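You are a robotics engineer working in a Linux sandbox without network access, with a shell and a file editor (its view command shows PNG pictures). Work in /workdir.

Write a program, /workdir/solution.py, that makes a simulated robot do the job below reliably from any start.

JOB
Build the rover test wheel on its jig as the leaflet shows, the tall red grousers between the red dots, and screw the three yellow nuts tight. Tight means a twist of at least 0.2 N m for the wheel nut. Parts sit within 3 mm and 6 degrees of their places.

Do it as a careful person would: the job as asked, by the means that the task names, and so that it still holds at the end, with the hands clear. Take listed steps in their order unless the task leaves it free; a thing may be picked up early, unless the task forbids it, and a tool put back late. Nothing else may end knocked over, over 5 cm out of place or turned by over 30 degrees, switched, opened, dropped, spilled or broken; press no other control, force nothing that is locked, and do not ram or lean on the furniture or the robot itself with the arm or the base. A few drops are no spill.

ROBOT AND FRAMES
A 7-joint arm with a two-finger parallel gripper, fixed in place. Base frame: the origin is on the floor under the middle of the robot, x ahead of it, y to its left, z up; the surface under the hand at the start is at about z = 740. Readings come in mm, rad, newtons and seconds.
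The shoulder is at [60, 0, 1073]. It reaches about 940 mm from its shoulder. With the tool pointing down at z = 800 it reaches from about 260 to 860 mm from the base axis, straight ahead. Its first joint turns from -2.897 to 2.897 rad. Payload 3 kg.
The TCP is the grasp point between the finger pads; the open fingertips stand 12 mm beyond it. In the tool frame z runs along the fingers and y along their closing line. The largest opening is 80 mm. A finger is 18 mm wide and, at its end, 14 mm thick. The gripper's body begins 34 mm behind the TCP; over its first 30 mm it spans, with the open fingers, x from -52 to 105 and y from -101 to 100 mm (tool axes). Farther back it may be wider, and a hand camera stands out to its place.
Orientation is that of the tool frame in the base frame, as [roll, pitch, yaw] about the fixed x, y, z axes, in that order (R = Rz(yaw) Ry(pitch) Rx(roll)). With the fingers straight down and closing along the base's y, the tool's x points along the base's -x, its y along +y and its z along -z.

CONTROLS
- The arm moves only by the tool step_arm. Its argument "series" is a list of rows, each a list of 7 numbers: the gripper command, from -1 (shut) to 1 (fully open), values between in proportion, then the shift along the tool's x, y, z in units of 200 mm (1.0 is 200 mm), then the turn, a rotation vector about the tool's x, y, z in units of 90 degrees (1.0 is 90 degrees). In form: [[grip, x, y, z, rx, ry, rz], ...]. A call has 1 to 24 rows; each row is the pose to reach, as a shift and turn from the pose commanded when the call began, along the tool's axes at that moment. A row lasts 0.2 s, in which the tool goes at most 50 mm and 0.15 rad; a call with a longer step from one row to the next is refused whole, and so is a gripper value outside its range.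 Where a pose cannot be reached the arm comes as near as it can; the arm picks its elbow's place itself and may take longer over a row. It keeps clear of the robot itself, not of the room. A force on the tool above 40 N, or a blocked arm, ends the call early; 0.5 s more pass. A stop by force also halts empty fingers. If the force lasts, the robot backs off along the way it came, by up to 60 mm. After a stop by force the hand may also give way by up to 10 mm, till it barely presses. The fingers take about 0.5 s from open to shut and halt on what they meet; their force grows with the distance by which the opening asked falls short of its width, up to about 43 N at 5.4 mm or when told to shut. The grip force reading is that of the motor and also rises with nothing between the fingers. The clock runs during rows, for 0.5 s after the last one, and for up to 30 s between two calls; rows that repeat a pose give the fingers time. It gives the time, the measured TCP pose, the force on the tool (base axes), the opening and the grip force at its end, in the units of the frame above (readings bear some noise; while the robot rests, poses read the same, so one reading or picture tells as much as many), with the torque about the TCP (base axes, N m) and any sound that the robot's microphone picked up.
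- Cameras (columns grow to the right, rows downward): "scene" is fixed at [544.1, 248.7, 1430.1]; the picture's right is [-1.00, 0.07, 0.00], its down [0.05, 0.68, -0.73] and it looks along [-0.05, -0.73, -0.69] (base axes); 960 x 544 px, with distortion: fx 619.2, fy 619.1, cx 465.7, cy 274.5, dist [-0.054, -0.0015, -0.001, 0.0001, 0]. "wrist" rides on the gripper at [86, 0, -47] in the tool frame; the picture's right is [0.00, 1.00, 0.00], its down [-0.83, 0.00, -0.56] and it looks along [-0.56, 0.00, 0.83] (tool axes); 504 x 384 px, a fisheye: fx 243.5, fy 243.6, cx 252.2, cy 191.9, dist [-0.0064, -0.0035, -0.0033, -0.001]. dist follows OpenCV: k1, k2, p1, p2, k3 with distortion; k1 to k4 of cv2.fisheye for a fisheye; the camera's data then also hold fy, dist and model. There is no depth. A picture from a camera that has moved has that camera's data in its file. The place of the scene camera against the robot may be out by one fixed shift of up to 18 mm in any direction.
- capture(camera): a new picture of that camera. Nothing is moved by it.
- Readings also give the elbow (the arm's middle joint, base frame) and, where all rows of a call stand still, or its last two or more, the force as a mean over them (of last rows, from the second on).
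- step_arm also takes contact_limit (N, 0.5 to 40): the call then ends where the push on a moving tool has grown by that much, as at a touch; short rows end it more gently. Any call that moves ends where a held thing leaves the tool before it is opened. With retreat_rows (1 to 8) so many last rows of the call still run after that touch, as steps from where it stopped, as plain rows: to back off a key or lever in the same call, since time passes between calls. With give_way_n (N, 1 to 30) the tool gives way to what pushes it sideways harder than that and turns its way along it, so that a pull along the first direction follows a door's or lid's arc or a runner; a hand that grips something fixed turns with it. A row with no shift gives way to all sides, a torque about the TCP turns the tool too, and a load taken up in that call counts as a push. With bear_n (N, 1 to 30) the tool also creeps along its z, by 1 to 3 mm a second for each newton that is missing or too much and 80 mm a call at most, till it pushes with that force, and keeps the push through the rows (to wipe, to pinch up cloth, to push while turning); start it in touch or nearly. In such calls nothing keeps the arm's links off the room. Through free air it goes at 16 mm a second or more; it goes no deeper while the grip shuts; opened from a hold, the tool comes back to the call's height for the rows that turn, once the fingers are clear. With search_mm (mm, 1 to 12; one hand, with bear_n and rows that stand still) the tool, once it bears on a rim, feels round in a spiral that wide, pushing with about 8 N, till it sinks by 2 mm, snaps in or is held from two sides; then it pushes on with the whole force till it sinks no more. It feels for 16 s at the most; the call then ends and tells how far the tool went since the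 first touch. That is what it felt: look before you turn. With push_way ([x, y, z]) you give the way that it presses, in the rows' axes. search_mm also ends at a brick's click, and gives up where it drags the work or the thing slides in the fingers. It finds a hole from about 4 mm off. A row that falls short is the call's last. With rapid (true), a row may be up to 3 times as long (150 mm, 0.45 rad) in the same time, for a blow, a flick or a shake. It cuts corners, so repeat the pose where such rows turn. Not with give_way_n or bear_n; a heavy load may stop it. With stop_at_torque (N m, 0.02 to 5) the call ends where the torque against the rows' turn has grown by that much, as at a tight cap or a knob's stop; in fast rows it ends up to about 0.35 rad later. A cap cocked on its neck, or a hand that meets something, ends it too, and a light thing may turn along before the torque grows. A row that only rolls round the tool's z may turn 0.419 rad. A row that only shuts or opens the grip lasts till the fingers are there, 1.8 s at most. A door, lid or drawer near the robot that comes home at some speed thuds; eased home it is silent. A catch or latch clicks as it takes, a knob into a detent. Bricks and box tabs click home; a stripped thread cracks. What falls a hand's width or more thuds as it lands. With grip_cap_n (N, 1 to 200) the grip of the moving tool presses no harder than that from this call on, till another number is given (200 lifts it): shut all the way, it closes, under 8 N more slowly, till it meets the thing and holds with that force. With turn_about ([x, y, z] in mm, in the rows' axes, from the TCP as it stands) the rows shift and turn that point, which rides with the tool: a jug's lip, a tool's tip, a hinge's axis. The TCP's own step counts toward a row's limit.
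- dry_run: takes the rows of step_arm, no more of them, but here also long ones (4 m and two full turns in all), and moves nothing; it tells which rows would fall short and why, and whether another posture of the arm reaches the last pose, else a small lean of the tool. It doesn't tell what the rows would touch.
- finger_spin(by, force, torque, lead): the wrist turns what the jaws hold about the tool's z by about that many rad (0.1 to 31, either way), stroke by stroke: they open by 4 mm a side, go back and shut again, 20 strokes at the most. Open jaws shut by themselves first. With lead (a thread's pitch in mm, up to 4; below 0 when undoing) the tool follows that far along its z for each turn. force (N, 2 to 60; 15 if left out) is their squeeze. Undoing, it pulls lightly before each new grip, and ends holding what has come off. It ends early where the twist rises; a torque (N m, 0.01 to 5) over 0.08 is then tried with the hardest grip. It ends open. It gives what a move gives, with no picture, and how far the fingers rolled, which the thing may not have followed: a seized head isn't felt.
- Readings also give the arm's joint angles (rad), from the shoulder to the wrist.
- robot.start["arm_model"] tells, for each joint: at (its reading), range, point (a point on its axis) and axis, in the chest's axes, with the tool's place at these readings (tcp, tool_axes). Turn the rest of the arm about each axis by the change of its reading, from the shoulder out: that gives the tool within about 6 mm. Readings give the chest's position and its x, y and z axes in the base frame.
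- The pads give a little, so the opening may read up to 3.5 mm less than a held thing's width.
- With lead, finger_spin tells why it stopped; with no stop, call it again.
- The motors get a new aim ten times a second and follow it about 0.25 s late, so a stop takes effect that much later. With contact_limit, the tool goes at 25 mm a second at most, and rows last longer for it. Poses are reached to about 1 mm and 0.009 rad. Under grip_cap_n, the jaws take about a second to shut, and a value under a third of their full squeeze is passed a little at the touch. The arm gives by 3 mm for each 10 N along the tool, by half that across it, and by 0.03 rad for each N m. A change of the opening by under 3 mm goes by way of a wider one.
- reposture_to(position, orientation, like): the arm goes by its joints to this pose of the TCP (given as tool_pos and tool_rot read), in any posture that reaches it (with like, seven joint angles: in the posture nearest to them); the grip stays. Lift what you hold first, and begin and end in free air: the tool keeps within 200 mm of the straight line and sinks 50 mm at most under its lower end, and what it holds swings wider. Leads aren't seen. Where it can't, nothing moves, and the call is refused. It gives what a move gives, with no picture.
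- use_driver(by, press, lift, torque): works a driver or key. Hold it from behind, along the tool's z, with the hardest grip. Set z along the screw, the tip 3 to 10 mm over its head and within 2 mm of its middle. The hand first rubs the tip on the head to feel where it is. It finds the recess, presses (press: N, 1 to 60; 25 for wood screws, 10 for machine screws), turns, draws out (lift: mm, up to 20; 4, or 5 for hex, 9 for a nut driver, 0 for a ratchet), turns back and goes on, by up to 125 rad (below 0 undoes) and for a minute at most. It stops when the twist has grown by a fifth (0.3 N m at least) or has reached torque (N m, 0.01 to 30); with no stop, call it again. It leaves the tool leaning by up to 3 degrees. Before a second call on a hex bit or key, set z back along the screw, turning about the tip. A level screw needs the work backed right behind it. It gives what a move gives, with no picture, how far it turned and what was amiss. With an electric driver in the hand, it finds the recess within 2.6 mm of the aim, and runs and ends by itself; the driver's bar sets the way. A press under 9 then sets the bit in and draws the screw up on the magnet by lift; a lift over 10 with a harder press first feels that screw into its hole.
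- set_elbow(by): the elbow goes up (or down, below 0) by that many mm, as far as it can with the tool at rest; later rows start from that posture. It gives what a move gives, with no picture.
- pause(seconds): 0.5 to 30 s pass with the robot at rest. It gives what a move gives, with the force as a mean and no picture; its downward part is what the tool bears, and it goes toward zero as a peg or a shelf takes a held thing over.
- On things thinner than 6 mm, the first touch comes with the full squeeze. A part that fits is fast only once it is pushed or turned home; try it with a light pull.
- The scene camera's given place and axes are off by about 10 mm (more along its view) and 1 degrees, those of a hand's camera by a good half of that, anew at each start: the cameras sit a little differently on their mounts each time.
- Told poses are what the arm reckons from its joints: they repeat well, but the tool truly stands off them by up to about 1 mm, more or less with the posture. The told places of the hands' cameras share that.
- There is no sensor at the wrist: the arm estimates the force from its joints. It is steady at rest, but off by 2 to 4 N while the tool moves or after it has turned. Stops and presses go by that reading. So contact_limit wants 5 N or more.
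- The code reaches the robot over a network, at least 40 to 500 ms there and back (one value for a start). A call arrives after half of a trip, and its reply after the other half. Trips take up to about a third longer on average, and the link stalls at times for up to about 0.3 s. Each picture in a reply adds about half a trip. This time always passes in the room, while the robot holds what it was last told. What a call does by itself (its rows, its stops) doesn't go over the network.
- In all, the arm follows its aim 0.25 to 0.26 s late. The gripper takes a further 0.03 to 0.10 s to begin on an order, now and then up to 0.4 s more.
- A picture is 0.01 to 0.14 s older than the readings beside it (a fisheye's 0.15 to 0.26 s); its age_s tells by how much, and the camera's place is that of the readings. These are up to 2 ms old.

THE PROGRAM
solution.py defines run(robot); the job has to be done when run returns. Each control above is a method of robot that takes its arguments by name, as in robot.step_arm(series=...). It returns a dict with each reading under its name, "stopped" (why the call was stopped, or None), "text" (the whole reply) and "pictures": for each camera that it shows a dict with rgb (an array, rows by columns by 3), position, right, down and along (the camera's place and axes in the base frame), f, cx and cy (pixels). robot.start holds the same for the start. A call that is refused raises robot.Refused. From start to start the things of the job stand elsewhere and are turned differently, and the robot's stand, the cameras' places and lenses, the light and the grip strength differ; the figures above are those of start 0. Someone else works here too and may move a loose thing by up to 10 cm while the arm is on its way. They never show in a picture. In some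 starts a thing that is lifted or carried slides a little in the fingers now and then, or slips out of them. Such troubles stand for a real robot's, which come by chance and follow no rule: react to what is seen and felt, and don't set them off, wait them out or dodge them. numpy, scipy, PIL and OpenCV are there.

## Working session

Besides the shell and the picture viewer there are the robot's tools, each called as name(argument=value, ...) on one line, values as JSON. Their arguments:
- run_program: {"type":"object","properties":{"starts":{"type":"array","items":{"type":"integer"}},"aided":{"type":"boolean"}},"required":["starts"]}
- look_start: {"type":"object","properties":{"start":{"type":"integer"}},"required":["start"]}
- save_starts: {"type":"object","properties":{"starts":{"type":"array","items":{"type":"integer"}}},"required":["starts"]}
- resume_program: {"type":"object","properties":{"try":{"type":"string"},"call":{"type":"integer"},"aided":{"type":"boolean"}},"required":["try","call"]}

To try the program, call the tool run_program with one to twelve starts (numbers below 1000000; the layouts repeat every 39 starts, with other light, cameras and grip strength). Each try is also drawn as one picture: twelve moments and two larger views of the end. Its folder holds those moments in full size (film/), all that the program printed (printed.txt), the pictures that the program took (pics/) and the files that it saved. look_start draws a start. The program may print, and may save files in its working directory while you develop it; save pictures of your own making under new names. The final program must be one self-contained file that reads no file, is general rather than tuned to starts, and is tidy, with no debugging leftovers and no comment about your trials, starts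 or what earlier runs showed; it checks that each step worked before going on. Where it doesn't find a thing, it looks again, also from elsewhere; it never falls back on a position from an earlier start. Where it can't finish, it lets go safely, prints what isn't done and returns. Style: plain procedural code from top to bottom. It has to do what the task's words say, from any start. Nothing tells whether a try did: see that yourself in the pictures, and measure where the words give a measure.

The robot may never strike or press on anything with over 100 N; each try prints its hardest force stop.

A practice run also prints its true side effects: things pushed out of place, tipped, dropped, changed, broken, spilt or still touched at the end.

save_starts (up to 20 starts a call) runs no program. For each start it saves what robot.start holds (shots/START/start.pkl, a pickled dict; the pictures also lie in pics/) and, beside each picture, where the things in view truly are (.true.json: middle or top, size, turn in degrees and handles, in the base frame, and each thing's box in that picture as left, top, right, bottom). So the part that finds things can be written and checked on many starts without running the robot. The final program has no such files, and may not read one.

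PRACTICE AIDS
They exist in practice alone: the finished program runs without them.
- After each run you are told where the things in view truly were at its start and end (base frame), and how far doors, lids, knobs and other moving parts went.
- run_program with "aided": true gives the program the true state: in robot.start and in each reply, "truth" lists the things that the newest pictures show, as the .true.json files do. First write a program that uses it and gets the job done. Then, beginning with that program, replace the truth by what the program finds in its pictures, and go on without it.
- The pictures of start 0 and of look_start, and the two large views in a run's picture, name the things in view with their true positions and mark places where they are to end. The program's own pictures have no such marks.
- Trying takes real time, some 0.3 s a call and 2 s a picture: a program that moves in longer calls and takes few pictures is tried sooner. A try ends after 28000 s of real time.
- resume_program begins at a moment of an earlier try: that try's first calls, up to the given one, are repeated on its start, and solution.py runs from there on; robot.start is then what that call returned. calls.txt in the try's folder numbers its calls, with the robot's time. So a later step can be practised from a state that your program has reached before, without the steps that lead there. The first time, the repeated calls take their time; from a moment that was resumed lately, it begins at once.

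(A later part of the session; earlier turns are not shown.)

run_program(starts=[67,68,69,70,71,72,73,74,75,76,77,78])

```text
start 67: the program ran to its end; ended at 1168 s after 2196 calls; force stops 0; side effects: none; picture: runs/037_start67/film.png
truly, at the start (base frame, mm): hub flange middle [25.0, 757.0, 752.0], turned 26.0 degrees; slotted rim middle [-28.0, 465.0, 765.0], turned -15.0 degrees; tall grouser middle [201.0, 622.0, 768.0], turned 89.0 degrees; low grouser middle [148.0, 617.0, 768.0], turned 89.0 degrees; low grouser middle [252.0, 616.0, 768.0], turned 89.0 degrees; tall grouser middle [253.0, 688.0, 768.0], turned 89.0 degrees; low grouser middle [149.0, 684.0, 768.0], turned 89.0 degrees; low grouser middle [201.0, 683.0, 768.0], turned 89.0 degrees; tall grouser middle [150.0, 756.0, 768.0], turned 89.0 degrees; low grouser middle [202.0, 750.0, 768.0], turned 89.0 degrees; low grouser middle [254.0, 750.0, 768.0], turned 89.0 degrees; keeper disc middle [-210.0, 596.0, 748.0], turned -11.0 degrees; wheel nut middle [145.0, 546.0, 759.0], turned 179.0 degrees; wheel nut middle [200.0, 532.0, 759.0], turned 21.0 degrees; wheel nut middle [255.0, 545.0, 759.0], turned 179.0 degrees
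truly, at the end (base frame, mm): hub flange middle [25.0, 757.0, 752.0], turned 26.0 degrees; slotted rim middle [-28.0, 465.0, 765.0], turned -15.0 degrees; tall grouser middle [201.0, 622.0, 768.0], turned 89.0 degrees; low grouser middle [148.0, 617.0, 768.0], turned 89.0 degrees; low grouser middle [252.0, 616.0, 768.0], turned 89.0 degrees; tall grouser middle [253.0, 688.0, 768.0], turned 89.0 degrees; low grouser middle [149.0, 684.0, 768.0], turned 89.0 degrees; low grouser middle [201.0, 683.0, 768.0], turned 89.0 degrees; tall grouser middle [150.0, 756.0, 768.0], turned 89.0 degrees; low grouser middle [202.0, 750.0, 768.0], turned 89.0 degrees; low grouser middle [254.0, 750.0, 768.0], turned 89.0 degrees; keeper disc middle [-210.0, 596.0, 748.0], turned -11.0 degrees; wheel nut middle [145.0, 546.0, 759.0], turned 179.0 degrees; wheel nut middle [200.0, 532.0, 759.0], turned 21.0 degrees; wheel nut middle [255.0, 545.0, 759.0], turned 179.0 degrees; parts board middle [201.0, 650.0, 748.0], turned -1.0 degrees
Not done: 1 of 1 hub flange
Not done: 1 of 1 slotted rim
Not done: 3 of 3 tall grousers
Not done: 6 of 6 low grousers
Not done: 1 of 1 keeper disc
Not done: 3 of 3 tight wheel nuts

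start 68: the program ran to its end; ended at 916 s after 475 calls; force stops 0; side effects: none; picture: runs/037_start68/film.png
truly, at the start (base frame, mm): hub flange middle [773.0, -81.0, 752.0], turned -117.0 degrees; slotted rim middle [572.0, 171.0, 765.0], turned -169.0 degrees; tall grouser middle [522.0, -217.0, 768.0], turned -1.0 degrees; low grouser middle [517.0, -165.0, 768.0], turned -1.0 degrees; low grouser middle [515.0, -269.0, 768.0], turned -1.0 degrees; tall grouser middle [587.0, -271.0, 768.0], turned -1.0 degrees; low grouser middle [584.0, -167.0, 768.0], turned -1.0 degrees; low grouser middle [583.0, -219.0, 768.0], turned -1.0 degrees; tall grouser middle [657.0, -169.0, 768.0], turned -1.0 degrees; low grouser middle [650.0, -220.0, 768.0], turned -1.0 degrees; low grouser middle [649.0, -272.0, 768.0], turned -1.0 degrees; keeper disc middle [732.0, 170.0, 748.0], turned 11.0 degrees; wheel nut middle [447.0, -160.0, 759.0], turned 89.0 degrees; wheel nut middle [445.0, -215.0, 759.0], turned 89.0 degrees; wheel nut middle [444.0, -270.0, 759.0], turned 89.0 degrees; parts board middle [550.0, -218.0, 748.0], turned -91.0 degrees
truly, at the end (base frame, mm): slotted rim middle [637.0, -35.0, 803.0], turned 150.0 degrees; tall grouser middle [604.0, 24.0, 805.0], turned 120.0 degrees; low grouser middle [684.0, 4.0, 805.0], turned 40.0 degrees; low grouser middle [648.0, -95.0, 805.0], turned -80.0 degrees; tall grouser middle [603.0, -93.0, 805.0], turned -120.0 degrees; low grouser middle [579.0, -55.0, 805.0], turned -161.0 degrees; low grouser middle [579.0, -14.0, 805.0], turned 160.0 degrees; tall grouser middle [704.0, -35.0, 805.0], turned 0.0 degrees; low grouser middle [648.0, 26.0, 805.0], turned 80.0 degrees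; low grouser middle [684.0, -74.0, 805.0], turned -40.0 degrees; keeper disc middle [637.0, -35.0, 836.0], turned 30.0 degrees; wheel nut middle [669.0, -35.0, 845.0], turned -26.0 degrees; wheel nut middle [621.0, -7.0, 845.0], turned 3.0 degrees; wheel nut middle [621.0, -62.0, 845.0], turned -138.0 degrees; wheel leaflet middle [939.0, -35.0, 873.0], turned -90.0 degrees; parts board middle [550.0, -218.0, 748.0], turned -92.0 degrees
The wheel is built and its three nuts are tight.

start 69: the program ran to its end; ended at 912 s after 468 calls; force stops 0; side effects: none; picture: runs/037_start69/film.png
truly, at the start (base frame, mm): hub flange middle [745.0, 9.0, 752.0], turned -1.0 degrees; slotted rim middle [504.0, 265.0, 765.0], turned 16.0 degrees; tall grouser middle [549.0, -160.0, 768.0], turned 11.0 degrees; low grouser middle [534.0, -110.0, 768.0], turned 11.0 degrees; low grouser middle [554.0, -212.0, 768.0], turned 11.0 degrees; tall grouser middle [625.0, -198.0, 768.0], turned 11.0 degrees; low grouser middle [600.0, -97.0, 768.0], turned 11.0 degrees; low grouser middle [609.0, -148.0, 768.0], turned 11.0 degrees; tall grouser middle [671.0, -83.0, 768.0], turned 11.0 degrees; low grouser middle [675.0, -135.0, 768.0], turned 11.0 degrees; low grouser middle [685.0, -186.0, 768.0], turned 11.0 degrees; keeper disc middle [689.0, 275.0, 748.0], turned -93.0 degrees; wheel nut middle [464.0, -120.0, 759.0], turned 101.0 degrees; wheel nut middle [474.0, -174.0, 759.0], turned 101.0 degrees; wheel nut middle [485.0, -228.0, 759.0], turned 101.0 degrees; sample tin middle [552.0, -305.0, 757.0], turned -83.0 degrees
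truly, at the end (base frame, mm): slotted rim middle [637.0, 65.0, 803.0], turned 31.0 degrees; tall grouser middle [602.0, 122.0, 805.0], turned 121.0 degrees; low grouser middle [649.0, 4.0, 805.0], turned -79.0 degrees; low grouser middle [580.0, 43.0, 805.0], turned -159.0 degrees; tall grouser middle [704.0, 65.0, 805.0], turned 1.0 degrees; low grouser middle [684.0, 105.0, 805.0], turned 41.0 degrees; low grouser middle [685.0, 26.0, 805.0], turned -39.0 degrees; tall grouser middle [604.0, 6.0, 805.0], turned -119.0 degrees; low grouser middle [579.0, 85.0, 805.0], turned 160.0 degrees; low grouser middle [647.0, 125.0, 805.0], turned 81.0 degrees; keeper disc middle [638.0, 65.0, 836.0], turned 150.0 degrees; wheel nut middle [669.0, 65.0, 845.0], turned 79.0 degrees; wheel nut middle [621.0, 93.0, 845.0], turned -11.0 degrees; wheel nut middle [621.0, 38.0, 845.0], turned -137.0 degrees; wheel leaflet middle [911.0, -6.0, 873.0], turned -94.0 degrees; parts board middle [577.0, -154.0, 748.0], turned -79.0 degrees
The wheel is built and its three nuts are tight.

start 70: the program ran to its end; ended at 918 s after 484 calls; force stops 0; side effects: none; picture: runs/037_start70/film.png
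truly, at the start (base frame, mm): hub flange middle [568.0, 607.0, 752.0], turned -56.0 degrees; slotted rim middle [229.0, 357.0, 765.0], turned -36.0 degrees; tall grouser middle [589.0, 248.0, 768.0], turned 49.0 degrees; low grouser middle [546.0, 278.0, 768.0], turned 49.0 degrees; low grouser middle [625.0, 210.0, 768.0], turned 49.0 degrees; tall grouser middle [672.0, 265.0, 768.0], turned 49.0 degrees; low grouser middle [590.0, 329.0, 768.0], turned 49.0 degrees; low grouser middle [629.0, 295.0, 768.0], turned 49.0 degrees; tall grouser middle [637.0, 384.0, 768.0], turned 49.0 degrees; low grouser middle [673.0, 345.0, 768.0], turned 49.0 degrees; low grouser middle [712.0, 311.0, 768.0], turned 49.0 degrees; keeper disc middle [397.0, 638.0, 748.0], turned -29.0 degrees; wheel nut middle [498.0, 227.0, 759.0], turned 139.0 degrees; wheel nut middle [539.0, 191.0, 759.0], turned 139.0 degrees; wheel nut middle [583.0, 130.0, 759.0], turned 94.0 degrees; parts board middle [608.0, 270.0, 748.0], turned -41.0 degrees
truly, at the end (base frame, mm): slotted rim middle [511.0, 461.0, 803.0], turned -45.0 degrees; tall grouser middle [446.0, 479.0, 805.0], turned 165.0 degrees; low grouser middle [517.0, 523.0, 805.0], turned 85.0 degrees; low grouser middle [456.0, 435.0, 805.0], turned -156.0 degrees; tall grouser middle [529.0, 396.0, 805.0], turned -75.0 degrees; low grouser middle [485.0, 406.0, 805.0], turned -116.0 degrees; low grouser middle [476.0, 512.0, 805.0], turned 125.0 degrees; tall grouser middle [559.0, 509.0, 805.0], turned 45.0 degrees; low grouser middle [573.0, 466.0, 805.0], turned 5.0 degrees; low grouser middle [562.0, 426.0, 805.0], turned -35.0 degrees; keeper disc middle [511.0, 461.0, 836.0], turned -45.0 degrees; wheel nut middle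 [533.0, 484.0, 845.0], turned -3.0 degrees; wheel nut middle [480.0, 469.0, 845.0], turned -37.0 degrees; wheel nut middle [519.0, 430.0, 845.0], turned -92.0 degrees; wheel leaflet middle [724.0, 674.0, 873.0], turned -45.0 degrees; parts board middle [608.0, 270.0, 748.0], turned -41.0 degrees
The wheel is built and its three nuts are tight.

start 71: the program ran to its end; ended at 1189 s after 483 calls; force stops 0; side effects: none; picture: runs/037_start71/film.png
truly, at the start (base frame, mm): hub flange middle [55.0, 774.0, 752.0], turned 90.0 degrees; slotted rim middle [-119.0, 455.0, 765.0], turned -13.0 degrees; tall grouser middle [217.0, 574.0, 768.0], turned 87.0 degrees; low grouser middle [164.0, 571.0, 768.0], turned 87.0 degrees; low grouser middle [268.0, 566.0, 768.0], turned 87.0 degrees; tall grouser middle [272.0, 638.0, 768.0], turned 87.0 degrees; low grouser middle [167.0, 638.0, 768.0], turned 87.0 degrees; low grouser middle [219.0, 635.0, 768.0], turned 87.0 degrees; tall grouser middle [171.0, 710.0, 768.0], turned 87.0 degrees; low grouser middle [222.0, 702.0, 768.0], turned 87.0 degrees; low grouser middle [274.0, 700.0, 768.0], turned 87.0 degrees; keeper disc middle [-235.0, 712.0, 748.0], turned 134.0 degrees; wheel nut middle [158.0, 500.0, 759.0], turned 177.0 degrees; wheel nut middle [215.0, 509.0, 759.0], turned 111.0 degrees; wheel nut middle [268.0, 495.0, 759.0], turned 177.0 degrees; parts board middle [218.0, 602.0, 748.0], turned -3.0 degrees
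truly, at the end (base frame, mm): slotted rim middle [-15.0, 638.0, 803.0], turned 0.0 degrees; tall grouser middle [-74.0, 604.0, 805.0], turned -150.0 degrees; low grouser middle [-36.0, 580.0, 805.0], turned -110.0 degrees; low grouser middle [6.0, 579.0, 805.0], turned -70.0 degrees; tall grouser middle [43.0, 604.0, 805.0], turned -30.0 degrees; low grouser middle [24.0, 685.0, 805.0], turned 50.0 degrees; low grouser middle [45.0, 648.0, 805.0], turned 10.0 degrees; tall grouser middle [-16.0, 705.0, 805.0], turned 90.0 degrees; low grouser middle [-55.0, 685.0, 805.0], turned 130.0 degrees; low grouser middle [-76.0, 648.0, 805.0], turned 170.0 degrees; keeper disc middle [-15.0, 637.0, 836.0], turned 0.0 degrees; wheel nut middle [-15.0, 669.0, 845.0], turned 120.0 degrees; wheel nut middle [-43.0, 621.0, 845.0], turned -82.0 degrees; wheel nut middle [13.0, 621.0, 845.0], turned 28.0 degrees; wheel leaflet middle [9.0, 937.0, 873.0], turned 2.0 degrees; parts board middle [218.0, 602.0, 748.0], turned -3.0 degrees
The wheel is built and its three nuts are tight.

start 72: the program ran to its end; ended at 840 s after 472 calls; force stops 0; side effects: none; picture: runs/037_start72/film.png
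truly, at the start (base frame, mm): hub flange middle [117.0, 776.0, 752.0], turned -105.0 degrees; slotted rim middle [147.0, 465.0, 765.0], turned 69.0 degrees; tall grouser middle [371.0, 537.0, 768.0], turned 85.0 degrees; low grouser middle [319.0, 536.0, 768.0], turned 85.0 degrees; low grouser middle [422.0, 528.0, 768.0], turned 85.0 degrees; tall grouser middle [428.0, 600.0, 768.0], turned 85.0 degrees; low grouser middle [324.0, 603.0, 768.0], turned 85.0 degrees; low grouser middle [376.0, 598.0, 768.0], turned 85.0 degrees; tall grouser middle [330.0, 675.0, 768.0], turned 85.0 degrees; low grouser middle [381.0, 665.0, 768.0], turned 85.0 degrees; low grouser middle [433.0, 661.0, 768.0], turned 85.0 degrees; keeper disc middle [-76.0, 653.0, 748.0], turned -10.0 degrees; wheel nut middle [310.0, 466.0, 759.0], turned 175.0 degrees; wheel nut middle [365.0, 461.0, 759.0], turned 175.0 degrees; wheel nut middle [420.0, 457.0, 759.0], turned 175.0 degrees; sample tin middle [555.0, 552.0, 757.0], turned 7.0 degrees
truly, at the end (base frame, mm): slotted rim middle [184.0, 637.0, 803.0], turned 0.0 degrees; tall grouser middle [184.0, 704.0, 805.0], turned 90.0 degrees; low grouser middle [124.0, 648.0, 805.0], turned 171.0 degrees; low grouser middle [245.0, 648.0, 805.0], turned 11.0 degrees; tall grouser middle [243.0, 603.0, 805.0], turned -30.0 degrees; low grouser middle [205.0, 579.0, 805.0], turned -70.0 degrees; low grouser middle [164.0, 579.0, 805.0], turned -110.0 degrees; tall grouser middle [126.0, 603.0, 805.0], turned -150.0 degrees; low grouser middle [145.0, 684.0, 805.0], turned 130.0 degrees; low grouser middle [223.0, 684.0, 805.0], turned 50.0 degrees; keeper disc middle [185.0, 637.0, 836.0], turned 120.0 degrees; wheel nut middle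 [185.0, 669.0, 845.0], turned -176.0 degrees; wheel nut middle [157.0, 621.0, 845.0], turned 98.0 degrees; wheel nut middle [213.0, 621.0, 845.0], turned 99.0 degrees; wheel leaflet middle [197.0, 941.0, 873.0], turned 0.0 degrees; parts board middle [373.0, 566.0, 748.0], turned -5.0 degrees
The wheel is built and its three nuts are tight.

start 73: the program ran to its end; ended at 1700 s after 737 calls; force stops 0; side effects: none; picture: runs/037_start73/film.png
truly, at the start (base frame, mm): hub flange middle [135.0, 821.0, 752.0], turned -41.0 degrees; slotted rim middle [-54.0, 545.0, 765.0], turned -101.0 degrees; tall grouser middle [311.0, 653.0, 768.0], turned 96.0 degrees; low grouser middle [260.0, 642.0, 768.0], turned 96.0 degrees; low grouser middle [363.0, 652.0, 768.0], turned 96.0 degrees; tall grouser middle [356.0, 725.0, 768.0], turned 96.0 degrees; low grouser middle [253.0, 708.0, 768.0], turned 96.0 degrees; low grouser middle [305.0, 714.0, 768.0], turned 96.0 degrees; tall grouser middle [245.0, 780.0, 768.0], turned 96.0 degrees; low grouser middle [298.0, 780.0, 768.0], turned 96.0 degrees; low grouser middle [349.0, 786.0, 768.0], turned 96.0 degrees; keeper disc middle [-89.0, 711.0, 748.0], turned -51.0 degrees; wheel nut middle [264.0, 571.0, 759.0], turned -174.0 degrees; wheel nut middle [332.0, 582.0, 759.0], turned 100.0 degrees; wheel nut middle [374.0, 582.0, 759.0], turned -174.0 degrees; sample tin middle [455.0, 602.0, 757.0], turned 7.0 degrees
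truly, at the end (base frame, mm): slotted rim middle [86.0, 687.0, 803.0], turned -120.0 degrees; tall grouser middle [85.0, 754.0, 805.0], turned 90.0 degrees; low grouser middle [146.0, 698.0, 805.0], turned 10.0 degrees; low grouser middle [106.0, 629.0, 805.0], turned -70.0 degrees; tall grouser middle [144.0, 653.0, 805.0], turned -30.0 degrees; low grouser middle [24.0, 697.0, 805.0], turned 170.0 degrees; low grouser middle [64.0, 629.0, 805.0], turned -110.0 degrees; tall grouser middle [27.0, 653.0, 805.0], turned -150.0 degrees; low grouser middle [125.0, 734.0, 805.0], turned 50.0 degrees; low grouser middle [46.0, 734.0, 805.0], turned 130.0 degrees; keeper disc middle [85.0, 687.0, 836.0], turned -120.0 degrees; wheel nut middle [113.0, 671.0, 845.0], turned -4.0 degrees; wheel nut middle [85.0, 719.0, 845.0], turned -94.0 degrees; wheel nut middle [58.0, 671.0, 845.0], turned 26.0 degrees; wheel leaflet middle [85.0, 997.0, 873.0], turned 1.0 degrees; parts board middle [308.0, 681.0, 748.0], turned 6.0 degrees
The wheel is built and its three nuts are tight.

start 74: the program ran to its end; ended at 914 s after 498 calls; force stops 0; side effects: none; picture: runs/037_start74/film.png
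truly, at the start (base frame, mm): hub flange middle [778.0, 36.0, 752.0], turned -69.0 degrees; slotted rim middle [461.0, 119.0, 765.0], turned -104.0 degrees; tall grouser middle [570.0, -165.0, 768.0], turned 1.0 degrees; low grouser middle [564.0, -113.0, 768.0], turned 1.0 degrees; low grouser middle [565.0, -217.0, 768.0], turned 1.0 degrees; tall grouser middle [638.0, -217.0, 768.0], turned 1.0 degrees; low grouser middle [631.0, -113.0, 768.0], turned 1.0 degrees; low grouser middle [632.0, -165.0, 768.0], turned 1.0 degrees; tall grouser middle [704.0, -112.0, 768.0], turned 1.0 degrees; low grouser middle [699.0, -164.0, 768.0], turned 1.0 degrees; low grouser middle [699.0, -216.0, 768.0], turned 1.0 degrees; keeper disc middle [729.0, 226.0, 748.0], turned -62.0 degrees; wheel nut middle [494.0, -111.0, 759.0], turned 91.0 degrees; wheel nut middle [494.0, -166.0, 759.0], turned 91.0 degrees; wheel nut middle [487.0, -221.0, 759.0], turned 31.0 degrees; sample tin middle [552.0, -305.0, 757.0], turned -83.0 degrees
truly, at the end (base frame, mm): slotted rim middle [637.0, 65.0, 803.0], turned -90.0 degrees; tall grouser middle [705.0, 66.0, 805.0], turned 0.0 degrees; low grouser middle [649.0, 126.0, 805.0], turned 79.0 degrees; low grouser middle [579.0, 45.0, 805.0], turned -160.0 degrees; tall grouser middle [604.0, 7.0, 805.0], turned -120.0 degrees; low grouser middle [580.0, 87.0, 805.0], turned 160.0 degrees; low grouser middle [648.0, 4.0, 805.0], turned -80.0 degrees; tall grouser middle [604.0, 124.0, 805.0], turned 120.0 degrees; low grouser middle [685.0, 106.0, 805.0], turned 40.0 degrees; low grouser middle [685.0, 25.0, 805.0], turned -40.0 degrees; keeper disc middle [637.0, 65.0, 836.0], turned 150.0 degrees; wheel nut middle [669.0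, 65.0, 845.0], turned -23.0 degrees; wheel nut middle [621.0, 93.0, 845.0], turned -102.0 degrees; wheel nut middle [621.0, 37.0, 845.0], turned -142.0 degrees; wheel leaflet middle [948.0, 58.0, 873.0], turned -90.0 degrees; parts board middle [599.0, -165.0, 748.0], turned -89.0 degrees
The wheel is built and its three nuts are tight.

start 75: the program ran to its end; ended at 915 s after 499 calls; force stops 0; side effects: none; picture: runs/037_start75/film.png
truly, at the start (base frame, mm): hub flange middle [560.0, -663.0, 752.0], turned 0.0 degrees; slotted rim middle [367.0, -477.0, 765.0], turned -95.0 degrees; tall grouser middle [209.0, -644.0, 768.0], turned -32.0 degrees; low grouser middle [232.0, -597.0, 768.0], turned -32.0 degrees; low grouser middle [176.0, -685.0, 768.0], turned -32.0 degrees; tall grouser middle [238.0, -723.0, 768.0], turned -32.0 degrees; low grouser middle [289.0, -633.0, 768.0], turned -32.0 degrees; low grouser middle [261.0, -677.0, 768.0], turned -32.0 degrees; tall grouser middle [350.0, -671.0, 768.0], turned -32.0 degrees; low grouser middle [317.0, -712.0, 768.0], turned -32.0 degrees; low grouser middle [290.0, -756.0, 768.0], turned -32.0 degrees; keeper disc middle [641.0, -466.0, 748.0], turned -70.0 degrees; wheel nut middle [174.0, -556.0, 759.0], turned 58.0 degrees; wheel nut middle [144.0, -603.0, 759.0], turned 58.0 degrees; wheel nut middle [128.0, -661.0, 759.0], turned -48.0 degrees
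truly, at the end (base frame, mm): slotted rim middle [461.0, -582.0, 803.0], turned -15.0 degrees; tall grouser middle [396.0, -600.0, 805.0], turned -165.0 degrees; low grouser middle [512.0, -547.0, 805.0], turned 35.0 degrees; low grouser middle [406.0, -556.0, 805.0], turned 155.0 degrees; tall grouser middle [479.0, -517.0, 805.0], turned 75.0 degrees; low grouser middle [426.0, -633.0, 805.0], turned -125.0 degrees; low grouser middle [467.0, -644.0, 805.0], turned -85.0 degrees; tall grouser middle [509.0, -629.0, 805.0], turned -45.0 degrees; low grouser middle [435.0, -526.0, 805.0], turned 115.0 degrees; low grouser middle [523.0, -588.0, 805.0], turned -5.0 degrees; keeper disc middle [461.0, -580.0, 836.0], turned 105.0 degrees; wheel nut middle [484.0, -604.0, 845.0], turned -109.0 degrees; wheel nut middle [469.0, -550.0, 845.0], turned 145.0 degrees; wheel nut middle [430.0, -590.0, 845.0], turned 150.0 degrees; wheel leaflet middle [674.0, -795.0, 873.0], turned -135.0 degrees; parts board middle [233.0, -659.0, 748.0], turned -122.0 degrees
The wheel is built and its three nuts are tight.

start 76: the program ran to its end; ended at 1048 s after 511 calls; force stops 0; side effects: none; picture: runs/037_start76/film.png
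truly, at the start (base frame, mm): hub flange middle [116.0, 770.0, 752.0], turned 105.0 degrees; slotted rim middle [115.0, 480.0, 765.0], turned -21.0 degrees; tall grouser middle [423.0, 574.0, 768.0], turned 96.0 degrees; low grouser middle [372.0, 563.0, 768.0], turned 96.0 degrees; low grouser middle [475.0, 574.0, 768.0], turned 96.0 degrees; tall grouser middle [468.0, 646.0, 768.0], turned 96.0 degrees; low grouser middle [365.0, 630.0, 768.0], turned 96.0 degrees; low grouser middle [417.0, 635.0, 768.0], turned 96.0 degrees; tall grouser middle [357.0, 702.0, 768.0], turned 96.0 degrees; low grouser middle [410.0, 702.0, 768.0], turned 96.0 degrees; low grouser middle [461.0, 707.0, 768.0], turned 96.0 degrees; keeper disc middle [-31.0, 769.0, 748.0], turned 50.0 degrees; wheel nut middle [376.0, 492.0, 759.0], turned -174.0 degrees; wheel nut middle [431.0, 498.0, 759.0], turned -174.0 degrees; wheel nut middle [486.0, 504.0, 759.0], turned -174.0 degrees; parts board middle [420.0, 602.0, 748.0], turned 6.0 degrees
truly, at the end (base frame, mm): slotted rim middle [236.0, 686.0, 803.0], turned 0.0 degrees; tall grouser middle [178.0, 652.0, 805.0], turned -150.0 degrees; low grouser middle [215.0, 628.0, 805.0], turned -110.0 degrees; low grouser middle [257.0, 628.0, 805.0], turned -70.0 degrees; tall grouser middle [294.0, 653.0, 805.0], turned -30.0 degrees; low grouser middle [276.0, 734.0, 805.0], turned 49.0 degrees; low grouser middle [196.0, 734.0, 805.0], turned 130.0 degrees; tall grouser middle [236.0, 754.0, 805.0], turned 90.0 degrees; low grouser middle [297.0, 697.0, 805.0], turned 11.0 degrees; low grouser middle [175.0, 697.0, 805.0], turned 170.0 degrees; keeper disc middle [236.0, 687.0, 836.0], turned -120.0 degrees; wheel nut middle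 [235.0, 719.0, 845.0], turned 174.0 degrees; wheel nut middle [208.0, 671.0, 845.0], turned 66.0 degrees; wheel nut middle [263.0, 671.0, 845.0], turned 170.0 degrees; wheel leaflet middle [327.0, 966.0, 873.0], turned 8.0 degrees; parts board middle [420.0, 602.0, 748.0], turned 6.0 degrees
The wheel is built and its three nuts are tight.

start 77: the program ran to its end; ended at 1392 s after 635 calls; force stops 0; side effects: none; picture: runs/037_start77/film.png
truly, at the start (base frame, mm): hub flange middle [26.0, 771.0, 752.0], turned -156.0 degrees; slotted rim middle [-127.0, 421.0, 765.0], turned -3.0 degrees; tall grouser middle [215.0, 588.0, 768.0], turned 98.0 degrees; low grouser middle [164.0, 576.0, 768.0], turned 98.0 degrees; low grouser middle [267.0, 590.0, 768.0], turned 98.0 degrees; tall grouser middle [257.0, 662.0, 768.0], turned 98.0 degrees; low grouser middle [155.0, 642.0, 768.0], turned 98.0 degrees; low grouser middle [206.0, 649.0, 768.0], turned 98.0 degrees; tall grouser middle [145.0, 714.0, 768.0], turned 98.0 degrees; low grouser middle [197.0, 716.0, 768.0], turned 98.0 degrees; low grouser middle [249.0, 723.0, 768.0], turned 98.0 degrees; keeper disc middle [-230.0, 714.0, 748.0], turned 126.0 degrees; wheel nut middle [170.0, 505.0, 759.0], turned -172.0 degrees; wheel nut middle [213.0, 519.0, 759.0], turned -48.0 degrees; wheel nut middle [279.0, 520.0, 759.0], turned -172.0 degrees
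truly, at the end (base frame, mm): slotted rim middle [-15.0, 637.0, 803.0], turned 1.0 degrees; tall grouser middle [-73.0, 602.0, 805.0], turned -149.0 degrees; low grouser middle [-76.0, 647.0, 805.0], turned 170.0 degrees; low grouser middle [7.0, 579.0, 805.0], turned -70.0 degrees; tall grouser middle [44.0, 604.0, 805.0], turned -29.0 degrees; low grouser middle [24.0, 684.0, 805.0], turned 51.0 degrees; low grouser middle [46.0, 648.0, 805.0], turned 11.0 degrees; tall grouser middle [-16.0, 704.0, 805.0], turned 91.0 degrees; low grouser middle [-55.0, 684.0, 805.0], turned 130.0 degrees; low grouser middle [-35.0, 579.0, 805.0], turned -109.0 degrees; keeper disc middle [-14.0, 637.0, 836.0], turned -120.0 degrees; wheel nut middle [-15.0, 669.0, 845.0], turned -12.0 degrees; wheel nut middle [-42.0, 621.0, 845.0], turned -110.0 degrees; wheel nut middle [13.0, 621.0, 845.0], turned 130.0 degrees; wheel leaflet middle [-21.0, 941.0, 873.0], turned 1.0 degrees; parts board middle [211.0, 617.0, 748.0], turned 8.0 degrees
The wheel is built and its three nuts are tight.

start 78: the program ran to its end; ended at 1366 s after 509 calls; force stops 0; side effects: none; picture: runs/037_start78/film.png
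truly, at the start (base frame, mm): hub flange middle [666.0, -400.0, 752.0], turned -133.0 degrees; slotted rim middle [394.0, -234.0, 765.0], turned 157.0 degrees; tall grouser middle [379.0, -509.0, 768.0], turned -55.0 degrees; low grouser middle [418.0, -475.0, 768.0], turned -55.0 degrees; low grouser middle [333.0, -535.0, 768.0], turned -55.0 degrees; tall grouser middle [375.0, -594.0, 768.0], turned -55.0 degrees; low grouser middle [457.0, -529.0, 768.0], turned -55.0 degrees; low grouser middle [415.0, -560.0, 768.0], turned -55.0 degrees; tall grouser middle [499.0, -588.0, 768.0], turned -55.0 degrees; low grouser middle [453.0, -614.0, 768.0], turned -55.0 degrees; low grouser middle [411.0, -644.0, 768.0], turned -55.0 degrees; keeper disc middle [640.0, -210.0, 748.0], turned -23.0 degrees; wheel nut middle [380.0, -426.0, 759.0], turned 55.0 degrees; wheel nut middle [335.0, -447.0, 759.0], turned 35.0 degrees; wheel nut middle [290.0, -479.0, 759.0], turned 35.0 degrees; sample tin middle [148.0, -633.0, 757.0], turned -147.0 degrees
truly, at the end (base frame, mm): slotted rim middle [532.0, -369.0, 803.0], turned 104.0 degrees; tall grouser middle [551.0, -304.0, 805.0], turned 74.0 degrees; low grouser middle [476.0, -342.0, 805.0], turned 155.0 degrees; low grouser middle [507.0, -313.0, 805.0], turned 115.0 degrees; tall grouser middle [467.0, -386.0, 805.0], turned -166.0 degrees; low grouser middle [583.0, -334.0, 805.0], turned 35.0 degrees; low grouser middle [594.0, -375.0, 805.0], turned -5.0 degrees; tall grouser middle [579.0, -416.0, 805.0], turned -46.0 degrees; low grouser middle [497.0, -419.0, 805.0], turned -126.0 degrees; low grouser middle [537.0, -430.0, 805.0], turned -85.0 degrees; keeper disc middle [532.0, -369.0, 836.0],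 turned -135.0 degrees; wheel nut middle [554.0, -392.0, 845.0], turned 76.0 degrees; wheel nut middle [540.0, -338.0, 845.0], turned 84.0 degrees; wheel nut middle [501.0, -377.0, 845.0], turned -65.0 degrees; wheel leaflet middle [740.0, -579.0, 873.0], turned -138.0 degrees; parts board middle [396.0, -533.0, 748.0], turned -145.0 degrees
The wheel is built and its three nuts are tight.
```

View /workdir/runs/037_start67/film.png

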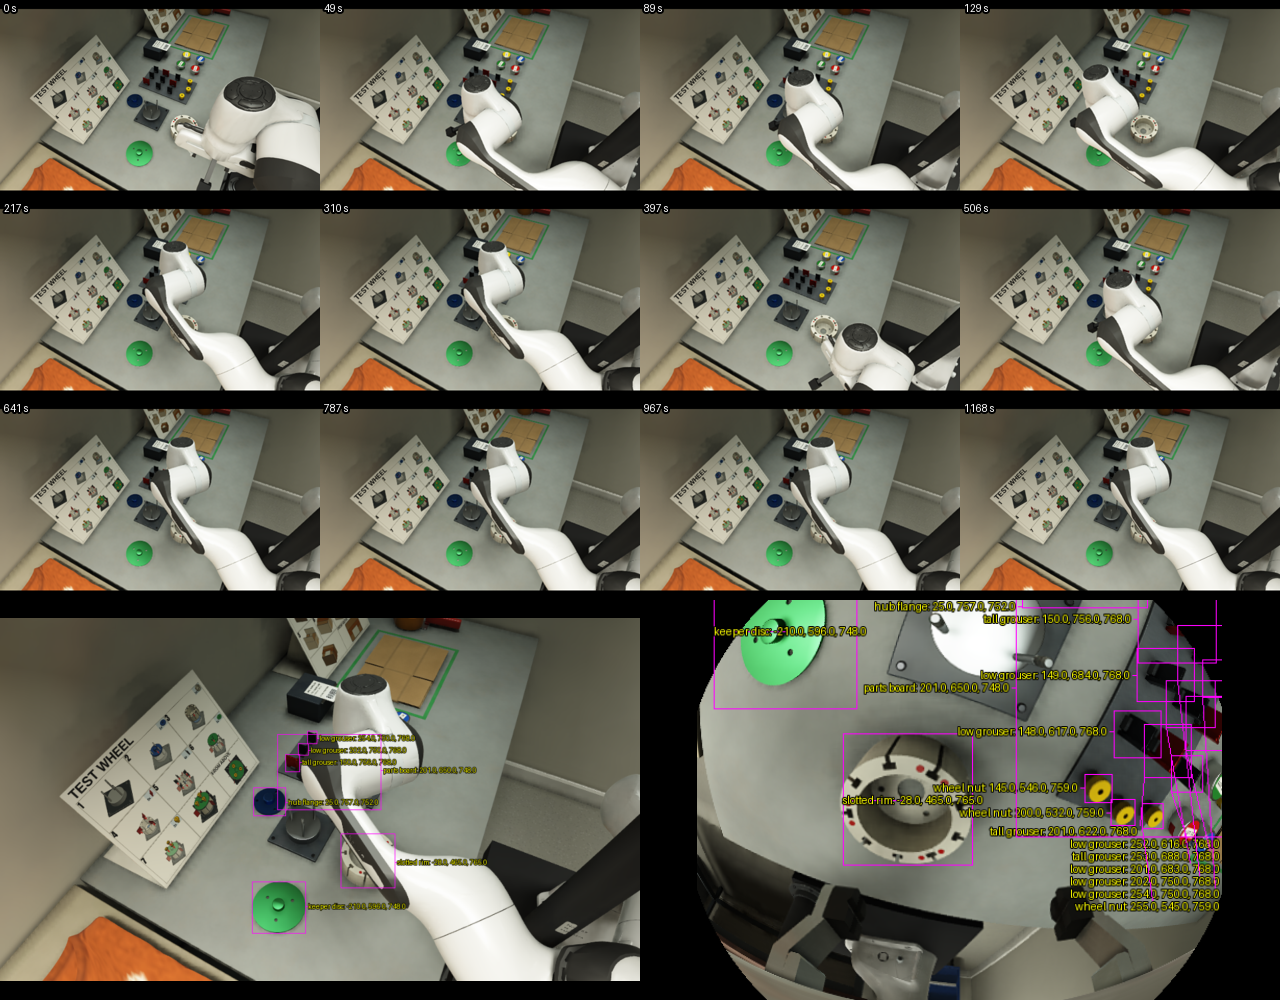

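```bash
cd /workdir; cp solution.py dev/solution_037.py; ls runs/037_start67 runs/037_start67/pics | head -80; head -c 5000 runs/037_start67/calls.txt | cut -c1-220; awk '{print $2,$3,$4}' runs/037_start67/calls.txt | head -5
```

```text
runs/037_start67:
calls.txt
film
film.png
pics
printed.txt
solution.py

runs/037_start67/pics:
000_scene.json
000_scene.png
000_wrist.json
000_wrist.png
007_wrist.json
007_wrist.png
010_wrist.json
010_wrist.png
014_wrist.json
014_wrist.png
017_wrist.json
017_wrist.png
020_wrist.json
020_wrist.png
024_wrist.json
024_wrist.png
027_wrist.json
027_wrist.png
031_wrist.json
031_wrist.png
034_wrist.json
034_wrist.png
038_wrist.json
038_wrist.png
042_wrist.json
042_wrist.png
045_wrist.json
045_wrist.png
049_wrist.json
049_wrist.png
053_wrist.json
053_wrist.png
056_wrist.json
056_wrist.png
060_wrist.json
060_wrist.png
064_wrist.json
064_wrist.png
067_wrist.json
067_wrist.png
071_wrist.json
071_wrist.png
075_wrist.json
075_wrist.png
078_wrist.json
078_wrist.png
081_wrist.json
081_wrist.png
085_wrist.json
085_wrist.png
088_wrist.json
088_wrist.png
091_wrist.json
091_wrist.png
095_wrist.json
095_wrist.png
098_wrist.json
098_wrist.png
101_wrist.json
101_wrist.png
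105_wrist.json
105_wrist.png
108_wrist.json
108_wrist.png
111_wrist.json
111_wrist.png
115_wrist.json
115_wrist.png
118_wrist.json
118_wrist.png
121_wrist.json
1 3.3 s step_arm
2 4.5 s step_arm
3 5.4 s step_arm
4 5.6 s capture
5 7.6 s step_arm
6 8.5 s step_arm
7 8.7 s capture
8 9.8 s step_arm
9 10.7 s step_arm
10 10.9 s capture
11 12.0 s step_arm
12 12.9 s step_arm
13 13.2 s capture
14 14.4 s step_arm
15 15.4 s step_arm
16 15.6 s capture
17 26.0 s step_arm
18 26.9 s step_arm
19 27.1 s capture
20 28.7 s step_arm
21 29.6 s step_arm
22 29.9 s capture
23 49.4 s step_arm
24 50.3 s step_arm
25 50.5 s capture
26 52.2 s step_arm
27 53.2 s step_arm
28 53.4 s capture
29 55.0 s step_arm
30 55.9 s step_arm
31 56.1 s capture
32 68.8 s step_arm
33 69.7 s step_arm
34 69.9 s capture
35 71.5 s step_arm
36 72.4 s step_arm
37 72.7 s capture
38 74.3 s step_arm
39 75.2 s step_arm
40 75.4 s capture
41 88.6 s step_arm
42 89.5 s step_arm
43 89.8 s capture
44 91.3 s step_arm
45 92.3 s step_arm
46 92.5 s capture
47 94.1 s step_arm
48 95.0 s step_arm
49 95.3 s capture
50 109.1 s step_arm
51 110.0 s step_arm
52 110.2 s capture
53 111.9 s step_arm
54 112.8 s step_arm
55 113.0 s capture
56 114.7 s step_arm
57 115.6 s step_arm
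58 115.8 s capture
59 129.4 s step_arm
60 130.3 s step_arm
61 130.5 s capture
62 132.1 s step_arm
63 133.1 s step_arm
64 133.3 s capture
65 134.9 s step_arm
66 135.8 s step_arm
67 136.1 s capture
68 148.1 s step_arm
69 149.1 s step_arm
70 149.3 s capture
71 151.1 s step_arm
72 152.0 s step_arm
73 152.2 s capture
74 153.8 s step_arm
75 154.7 s step_arm
76 154.9 s capture
77 173.3 s step_arm
78 174.2 s step_arm
79 174.4 s capture
80 176.1 s step_arm
81 177.0 s step_arm
82 177.2 s capture
83 178.8 s step_arm
84 179.8 s step_arm
85 180.0 s capture
86 199.3 s step_arm
87 200.2 s step_arm
88 200.5 s capture
89 202.1 s step_arm
90 203.0 s step_arm
91 203.2 s capture
92 204.9 s step_arm
93 205.8 s step_arm
94 206.0 s capture
95 217.1 s step_arm
96 218.0 s step_arm
97 218.2 s capture
98 219.8 s step_arm
99 220.7 s step_arm
100 221.0 s capture
101 222.6 s step_arm
102 223.5 s step_arm
103 223.7 s capture
104 240.7 s step_arm
105 241.6 s step_arm
106 241.8 s capture
107 243.5 s step_arm
108 244.4 s step_arm
109 244.6 s capture
110 246.2 s step_arm
111 247.1 s step_arm
112 247.3 s capture
113 263.5 s step_arm
114 264.5 s step_arm
115 264.7 s capture
116 266.3 s step_arm
117 267.2 s step_arm
118 267.4 s capture
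119 269.0 s step_arm
120 269.9 s step_arm
121 270.2 s capture
122 286.7 s step_arm
123 287.6 s step_arm
124 287.8 s capture
125 289.4 s step_arm
126 290.4 s step_arm
127 290.6 s capture
128 292.2 s step_arm
129 293.1 s step_arm
130 293.3 s capture
131 310.0 s step_arm
132 310.9 s step_arm
133 311.1 s capture
134 312.3 s step_arm
135 313.3 s step_arm
136 313.5 s capture
137 314.7 s step_arm
138 315.6 s step_arm
139 315.8 s capture
140 350.6 s step_arm
141 351.6 s step_arm
142 351.8 s capture
143 353.5 s step_arm
144 354.4 s step_arm
145 354.6 s capture
146 356.2 s step_arm
147 357.2 s step_arm
148 357.4 s capture
149 374.6 s step_arm
150 375.5 s step_arm
151 375.7 s capture
152 377.3 s step_arm
153 378.2 s step_arm
154 378.4 s capture
155 380.0 s step_arm
156 380.9 s step_arm
157 381.2 s capture
158 396.8 s step_arm
159 397.7 s step_arm
160 397.9 s capture
161 399.6 s step_arm
162 400.6 s step_arm
163 400.8 s capture
164 402.4 s step_arm
165 403.3 s step_arm
166 403.7 s capture
167 420.9 s step_arm
168 421.8 s step_arm
169 422.0 s capture
170 423.7 s step_arm
171 424.6 s step_arm
172 424.8 s capture
173 426.5 s step_arm
174 427.4 s step_arm
175 427.6 s capture
176 437.5 s step_arm
177 438.4 s step_arm
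178 438.7 s capture
179 440.3 s step_arm
180 441.2 s step_arm
181 441.5 s capture
182 443.1 s step_arm
183 444.0 s step_arm
184 444.2 s capture
185 453.7 s step_arm
186 454.6 s step_arm
187 454.8 s capture
188 456.4 s step_arm
189 457.4 s step_arm
190 457.6 s capture
191 459.2 s step_arm
192 460.1 s step_arm
193 460.3 s capture
194 480.3 s step_arm
195 481.2 s step_arm
196 481.5 s capture
197 483.3 s step_arm
198 484.2 s step_arm
199 484.5 s capture
200 486.1 s step_arm
201 487.1 s step_arm
202 487.3 s capture
203 504.9 s step_arm
204 505.8 s step_arm
205 506.1 s capture
206 507.7 s step_arm
207 508.6 s step_arm
208 508.8 s capture
209 510.5 s step_arm
210 511.4 s step_arm
211 511.6 s capture
212 531.3 s step_arm
213 532.2 s step_arm
214 532.4 s capture
215 534.0 s step_arm
216 535.0 s step_arm
217 535.2 s capture
218 536.8 s step_arm
219 537.8 s step_arm
220 538.0 s capture
221 550.8 s step_arm
222 551.8 s step_arm
223 552.0 s capture
224 553.6 s step_arm
225 554.5 s step_arm
226 554.7 s capture
227 556.4 s step_arm
228 557.3 s step_arm
229 557.5 s capture
230 568.9 s step_arm
231 569.8 s step_arm
232 570.0 s capture
233 571.7 s step_arm
234 572.6 s step_arm
235 572.8 s capture
236 574.4 s step_arm
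237 575.4 s step_arm
238 575.6 s capture
239 590.3 s step_arm
240 591.2 s step_arm
241 591.5 s capture
242 593.0 s step_arm
243 594.0 s step_arm
244 594.2 s capture
245 595.8 s step_arm
246 596.7 s step_arm
247 596.9 s capture
248 608.4 s step_arm
249 614.8 s dry_run
250 615.1 s dry_run
3.3 s step_arm
4.5 s step_arm
5.4 s step_arm
5.6 s capture
7.6 s step_arm
```

save_starts(starts=[67,28])

```text
shots/67: start.pkl, pics/000_scene.true.json, pics/000_wrist.true.json
shots/28: start.pkl, pics/000_scene.true.json, pics/000_wrist.true.json
```

```bash
cd /workdir && awk '{print $4}' runs/037_start67/calls.txt | sort | uniq -c; grep -v dry_run runs/037_start67/calls.txt | tail -12; python3 - <<'E'
import json,glob,numpy as np,pickle
np.set_printoptions(suppress=True,precision=2)
for f in sorted(glob.glob('runs/037_start67/pics/*wrist.json'))[:16]:
    d=json.load(open(f)); print(f[-14:],np.round(d['position']),np.round(d['right'],2),np.round(d['along'],2))
for s in (67,28):
    st=pickle.load(open(f'shots/{s}/start.pkl','rb'))
    print(s,st['tool_pos'],st['tool_rot'],st['joint angles'],st['elbow'])
print([ (j['range']) for j in st['arm_model']['joints']] if 'joints' in st['arm_model'] else st['arm_model'])
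E
cat dev/debug.py; ls dev shots
```

```text
     82 capture
   1945 dry_run
    167 step_arm
238 575.6 s capture
239 590.3 s step_arm
240 591.2 s step_arm
241 591.5 s capture
242 593.0 s step_arm
243 594.0 s step_arm
244 594.2 s capture
245 595.8 s step_arm
246 596.7 s step_arm
247 596.9 s capture
248 608.4 s step_arm
2194 1168.4 s step_arm
000_wrist.json [-328.  330. 1111.] [0. 1. 0.] [ 0.56  0.   -0.83]
007_wrist.json [-319.  387. 1116.] [ 0.64  0.77 -0.  ] [ 0.43 -0.36 -0.83]
010_wrist.json [-317.  388. 1115.] [ 0.64  0.77 -0.  ] [ 0.43 -0.36 -0.83]
014_wrist.json [-316.  390. 1116.] [ 0.65  0.76 -0.  ] [ 0.42 -0.36 -0.83]
017_wrist.json [-314.  391. 1116.] [ 0.65  0.76 -0.  ] [ 0.42 -0.36 -0.83]
020_wrist.json [-284.  427. 1104.] [ 0.7   0.71 -0.01] [ 0.4  -0.4  -0.83]
024_wrist.json [-281.  429. 1104.] [ 0.71  0.71 -0.01] [ 0.39 -0.4  -0.83]
027_wrist.json [-277.  431. 1104.] [ 0.71  0.7  -0.01] [ 0.39 -0.41 -0.83]
031_wrist.json [-227.  585.  963.] [ 0.76  0.66 -0.  ] [ 0.37 -0.43 -0.83]
034_wrist.json [-225.  586.  963.] [ 0.76  0.65 -0.01] [ 0.36 -0.43 -0.83]
038_wrist.json [-225.  586.  963.] [ 0.76  0.65 -0.01] [ 0.36 -0.43 -0.83]
042_wrist.json [-210.  588.  964.] [ 0.78  0.63 -0.01] [ 0.35 -0.44 -0.83]
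045_wrist.json [-207.  589.  964.] [ 0.78  0.62 -0.01] [ 0.34 -0.44 -0.83]
049_wrist.json [-206.  589.  964.] [ 0.78  0.62 -0.01] [ 0.34 -0.44 -0.83]
053_wrist.json [-203.  589.  964.] [ 0.79  0.61 -0.01] [ 0.34 -0.45 -0.83]
056_wrist.json [-203.  589.  964.] [ 0.79  0.61 -0.01] [ 0.34 -0.45 -0.83]
67 [-243.5, 330.7, 1062.5] [-3.141, -0.002, 3.141] [1.021, -0.759, 1.127, 2.356, 0.712, 1.26, 1.756] [-104.1, -124.1, 1327.0]
28 [393.5, 285.1, 1042.5] [3.137, 0.0, 3.136] [0.707, -0.295, 0.0, 2.47, 0.005, 0.963, 0.709] [49.9, -8.0, 1399.1]
{'at': [0.70651, -0.29426, -0.00017, 2.46894, 0.00454, 0.96377, 0.70878], 'range': [[-2.86234, 2.86234], [-1.72788, 1.72788], [-2.86234, 2.86234], [0.10472, 3.03687], [-2.86234, 2.86234], [-0.57596, 3.12414], [-3.64774, 2.07694]], 'point': [[60.0, 0.0, 0.0], [60.0, 0.0, 0.0], [-9.7, -59.5, 302.4], [50.3, -8.3, 326.3], [326.4, 227.3, 176.2], [326.4, 227.3, 176.2], [393.5, 284.8, 69.5]], 'axis': [[0.0, 0.0, 1.0], [-0.6492, 0.7606, 0.0], [-0.2207, -0.1883, 0.957], [-0.6491, 0.7607, 0.0], [0.6262, 0.5343, -0.5678], [-0.6471, 0.7624, 0.0038], [-0.0001, 0.0049, -1.0]], 'slides': [False, False, False, False, False, False, False], 'tcp': [393.5, 285.3, -30.5], 'tool_axes': [[-1.0, 0.005, 0.0001], [0.005, 1.0, 0.0049], [-0.0001, 0.0049, -1.0]]}


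import time as _time
np.set_printoptions(precision=2, suppress=True, linewidth=250)
_DBG = dict(t=0.0, n=0, t0=_time.time())
_SKIP = ('t', 'tool_pos', 'tool_rot', 'contact_force', 'torque', 'opening', 'grasp_force', 'stopped', 'text', 'pictures',
         'truth', 'joint angles', 'elbow', 'chest position', 'chest axes', 'mean force', 'arm_model',
         "joints allow a turn about the tool's z of")


def note(*a):
    with open('log.txt', 'a') as f:
        print('[%d %.1f %.0f]' % (_DBG['n'], _DBG['t'], _time.time() - _DBG['t0']), *a, file=f)


def desc(t):
    if t is None:
        return 'None'
    p = t['pose']
    return '%s %s yaw %.1f tilt %.1f q %.2f' % (t['kind'], middle_of(t['kind'], p).round(2), angle_of(p[:, 0]), tilt_of(p), t.get('quality', 0))


def deg(step):
    return np.r_[step[:3], np.degrees(step[3:])].round(2)


def note_reply(r):
    if 'arm_model' not in r:
        _DBG['n'] += 1
    _DBG['t'] = r['t']
    assert _time.time() - _DBG['t0'] < 4500, 'practice time cap'
    note('    .', r['tool_pos'], 'F', r['contact_force'], 'op', r['opening'], r['grasp_force'], 'q', np.round(r['joint angles'], 1), (r['stopped'] or '')[:160],
         {k: v for k, v in r.items() if k not in _SKIP and not k.startswith('stopped')} or '')


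def note_view(r):
    import pickle
    _DBG['n'] += 1
    with open('views.pkl', 'ab') as f:
        pickle.dump(dict(n=_DBG['n'], truth=r.get('truth'), **{k: x for k, x in state.items() if k != 'robot'}), f)
    seen = _DBG.setdefault('truth', [])
    first = _DBG['n'] < 4
    for t in r.get('truth') or []:
        if not any(o['name'] == t['name'] and norm(np.subtract(o['centre'], t['centre'])) < 1.9 and abs(o['tilt'] - t['tilt']) < 3 for o in seen):
            seen.append(t)
            if not first:
                note('  TRUE', t['name'], t['centre'], 'yaw', t['yaw'], 'tilt', t['tilt'], 'in tool', apply(inv(state['tool']), np.array(t['centre']))[0].round(1))
dev:
B.sh
F.sh
L.sh
S.py
base0.py
base1.py
build.py
cal.pkl
cam0.py
cases.pkl
cases.py
cases2.pkl
cases3.pkl
cases3.py
debug.py
ed.py
layouts.pkl
lib.py
mkres.py
mont.py
slips.py
solution_037.py
t1.py
t10.py
t11.py
t12.py
t13.py
t14.py
t15.py
t16.py
t17.py
t18.py
t19.py
t2.py
t20.py
t21.py
t22.py
t23.py
t24.py
t25.py
t26.py
t27.py
t28.py
t29.py
t3.py
t30.py
t31.py
t32.py
t33.py
t34.py
t35.py
t36.py
t37.py
t38.py
t4.py
t5.py
t6.py
t7.py
t8.py
t9.py
tt.py
x_dragtest.py
x_drop.py
x_drop2.py
x_drop3.py
x_dry.py
x_dry2.py
x_flip.py
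x_pole.py
x_quick.py
x_res.py
x_survey.py
x_torque.py
x_touch.py

shots:
0
1
10
11
12
13
14
15
16
17
18
19
2
20
21
22
23
24
25
26
27
28
29
3
30
31
32
33
34
35
36
37
38
39
4
5
6
67
7
8
9
```

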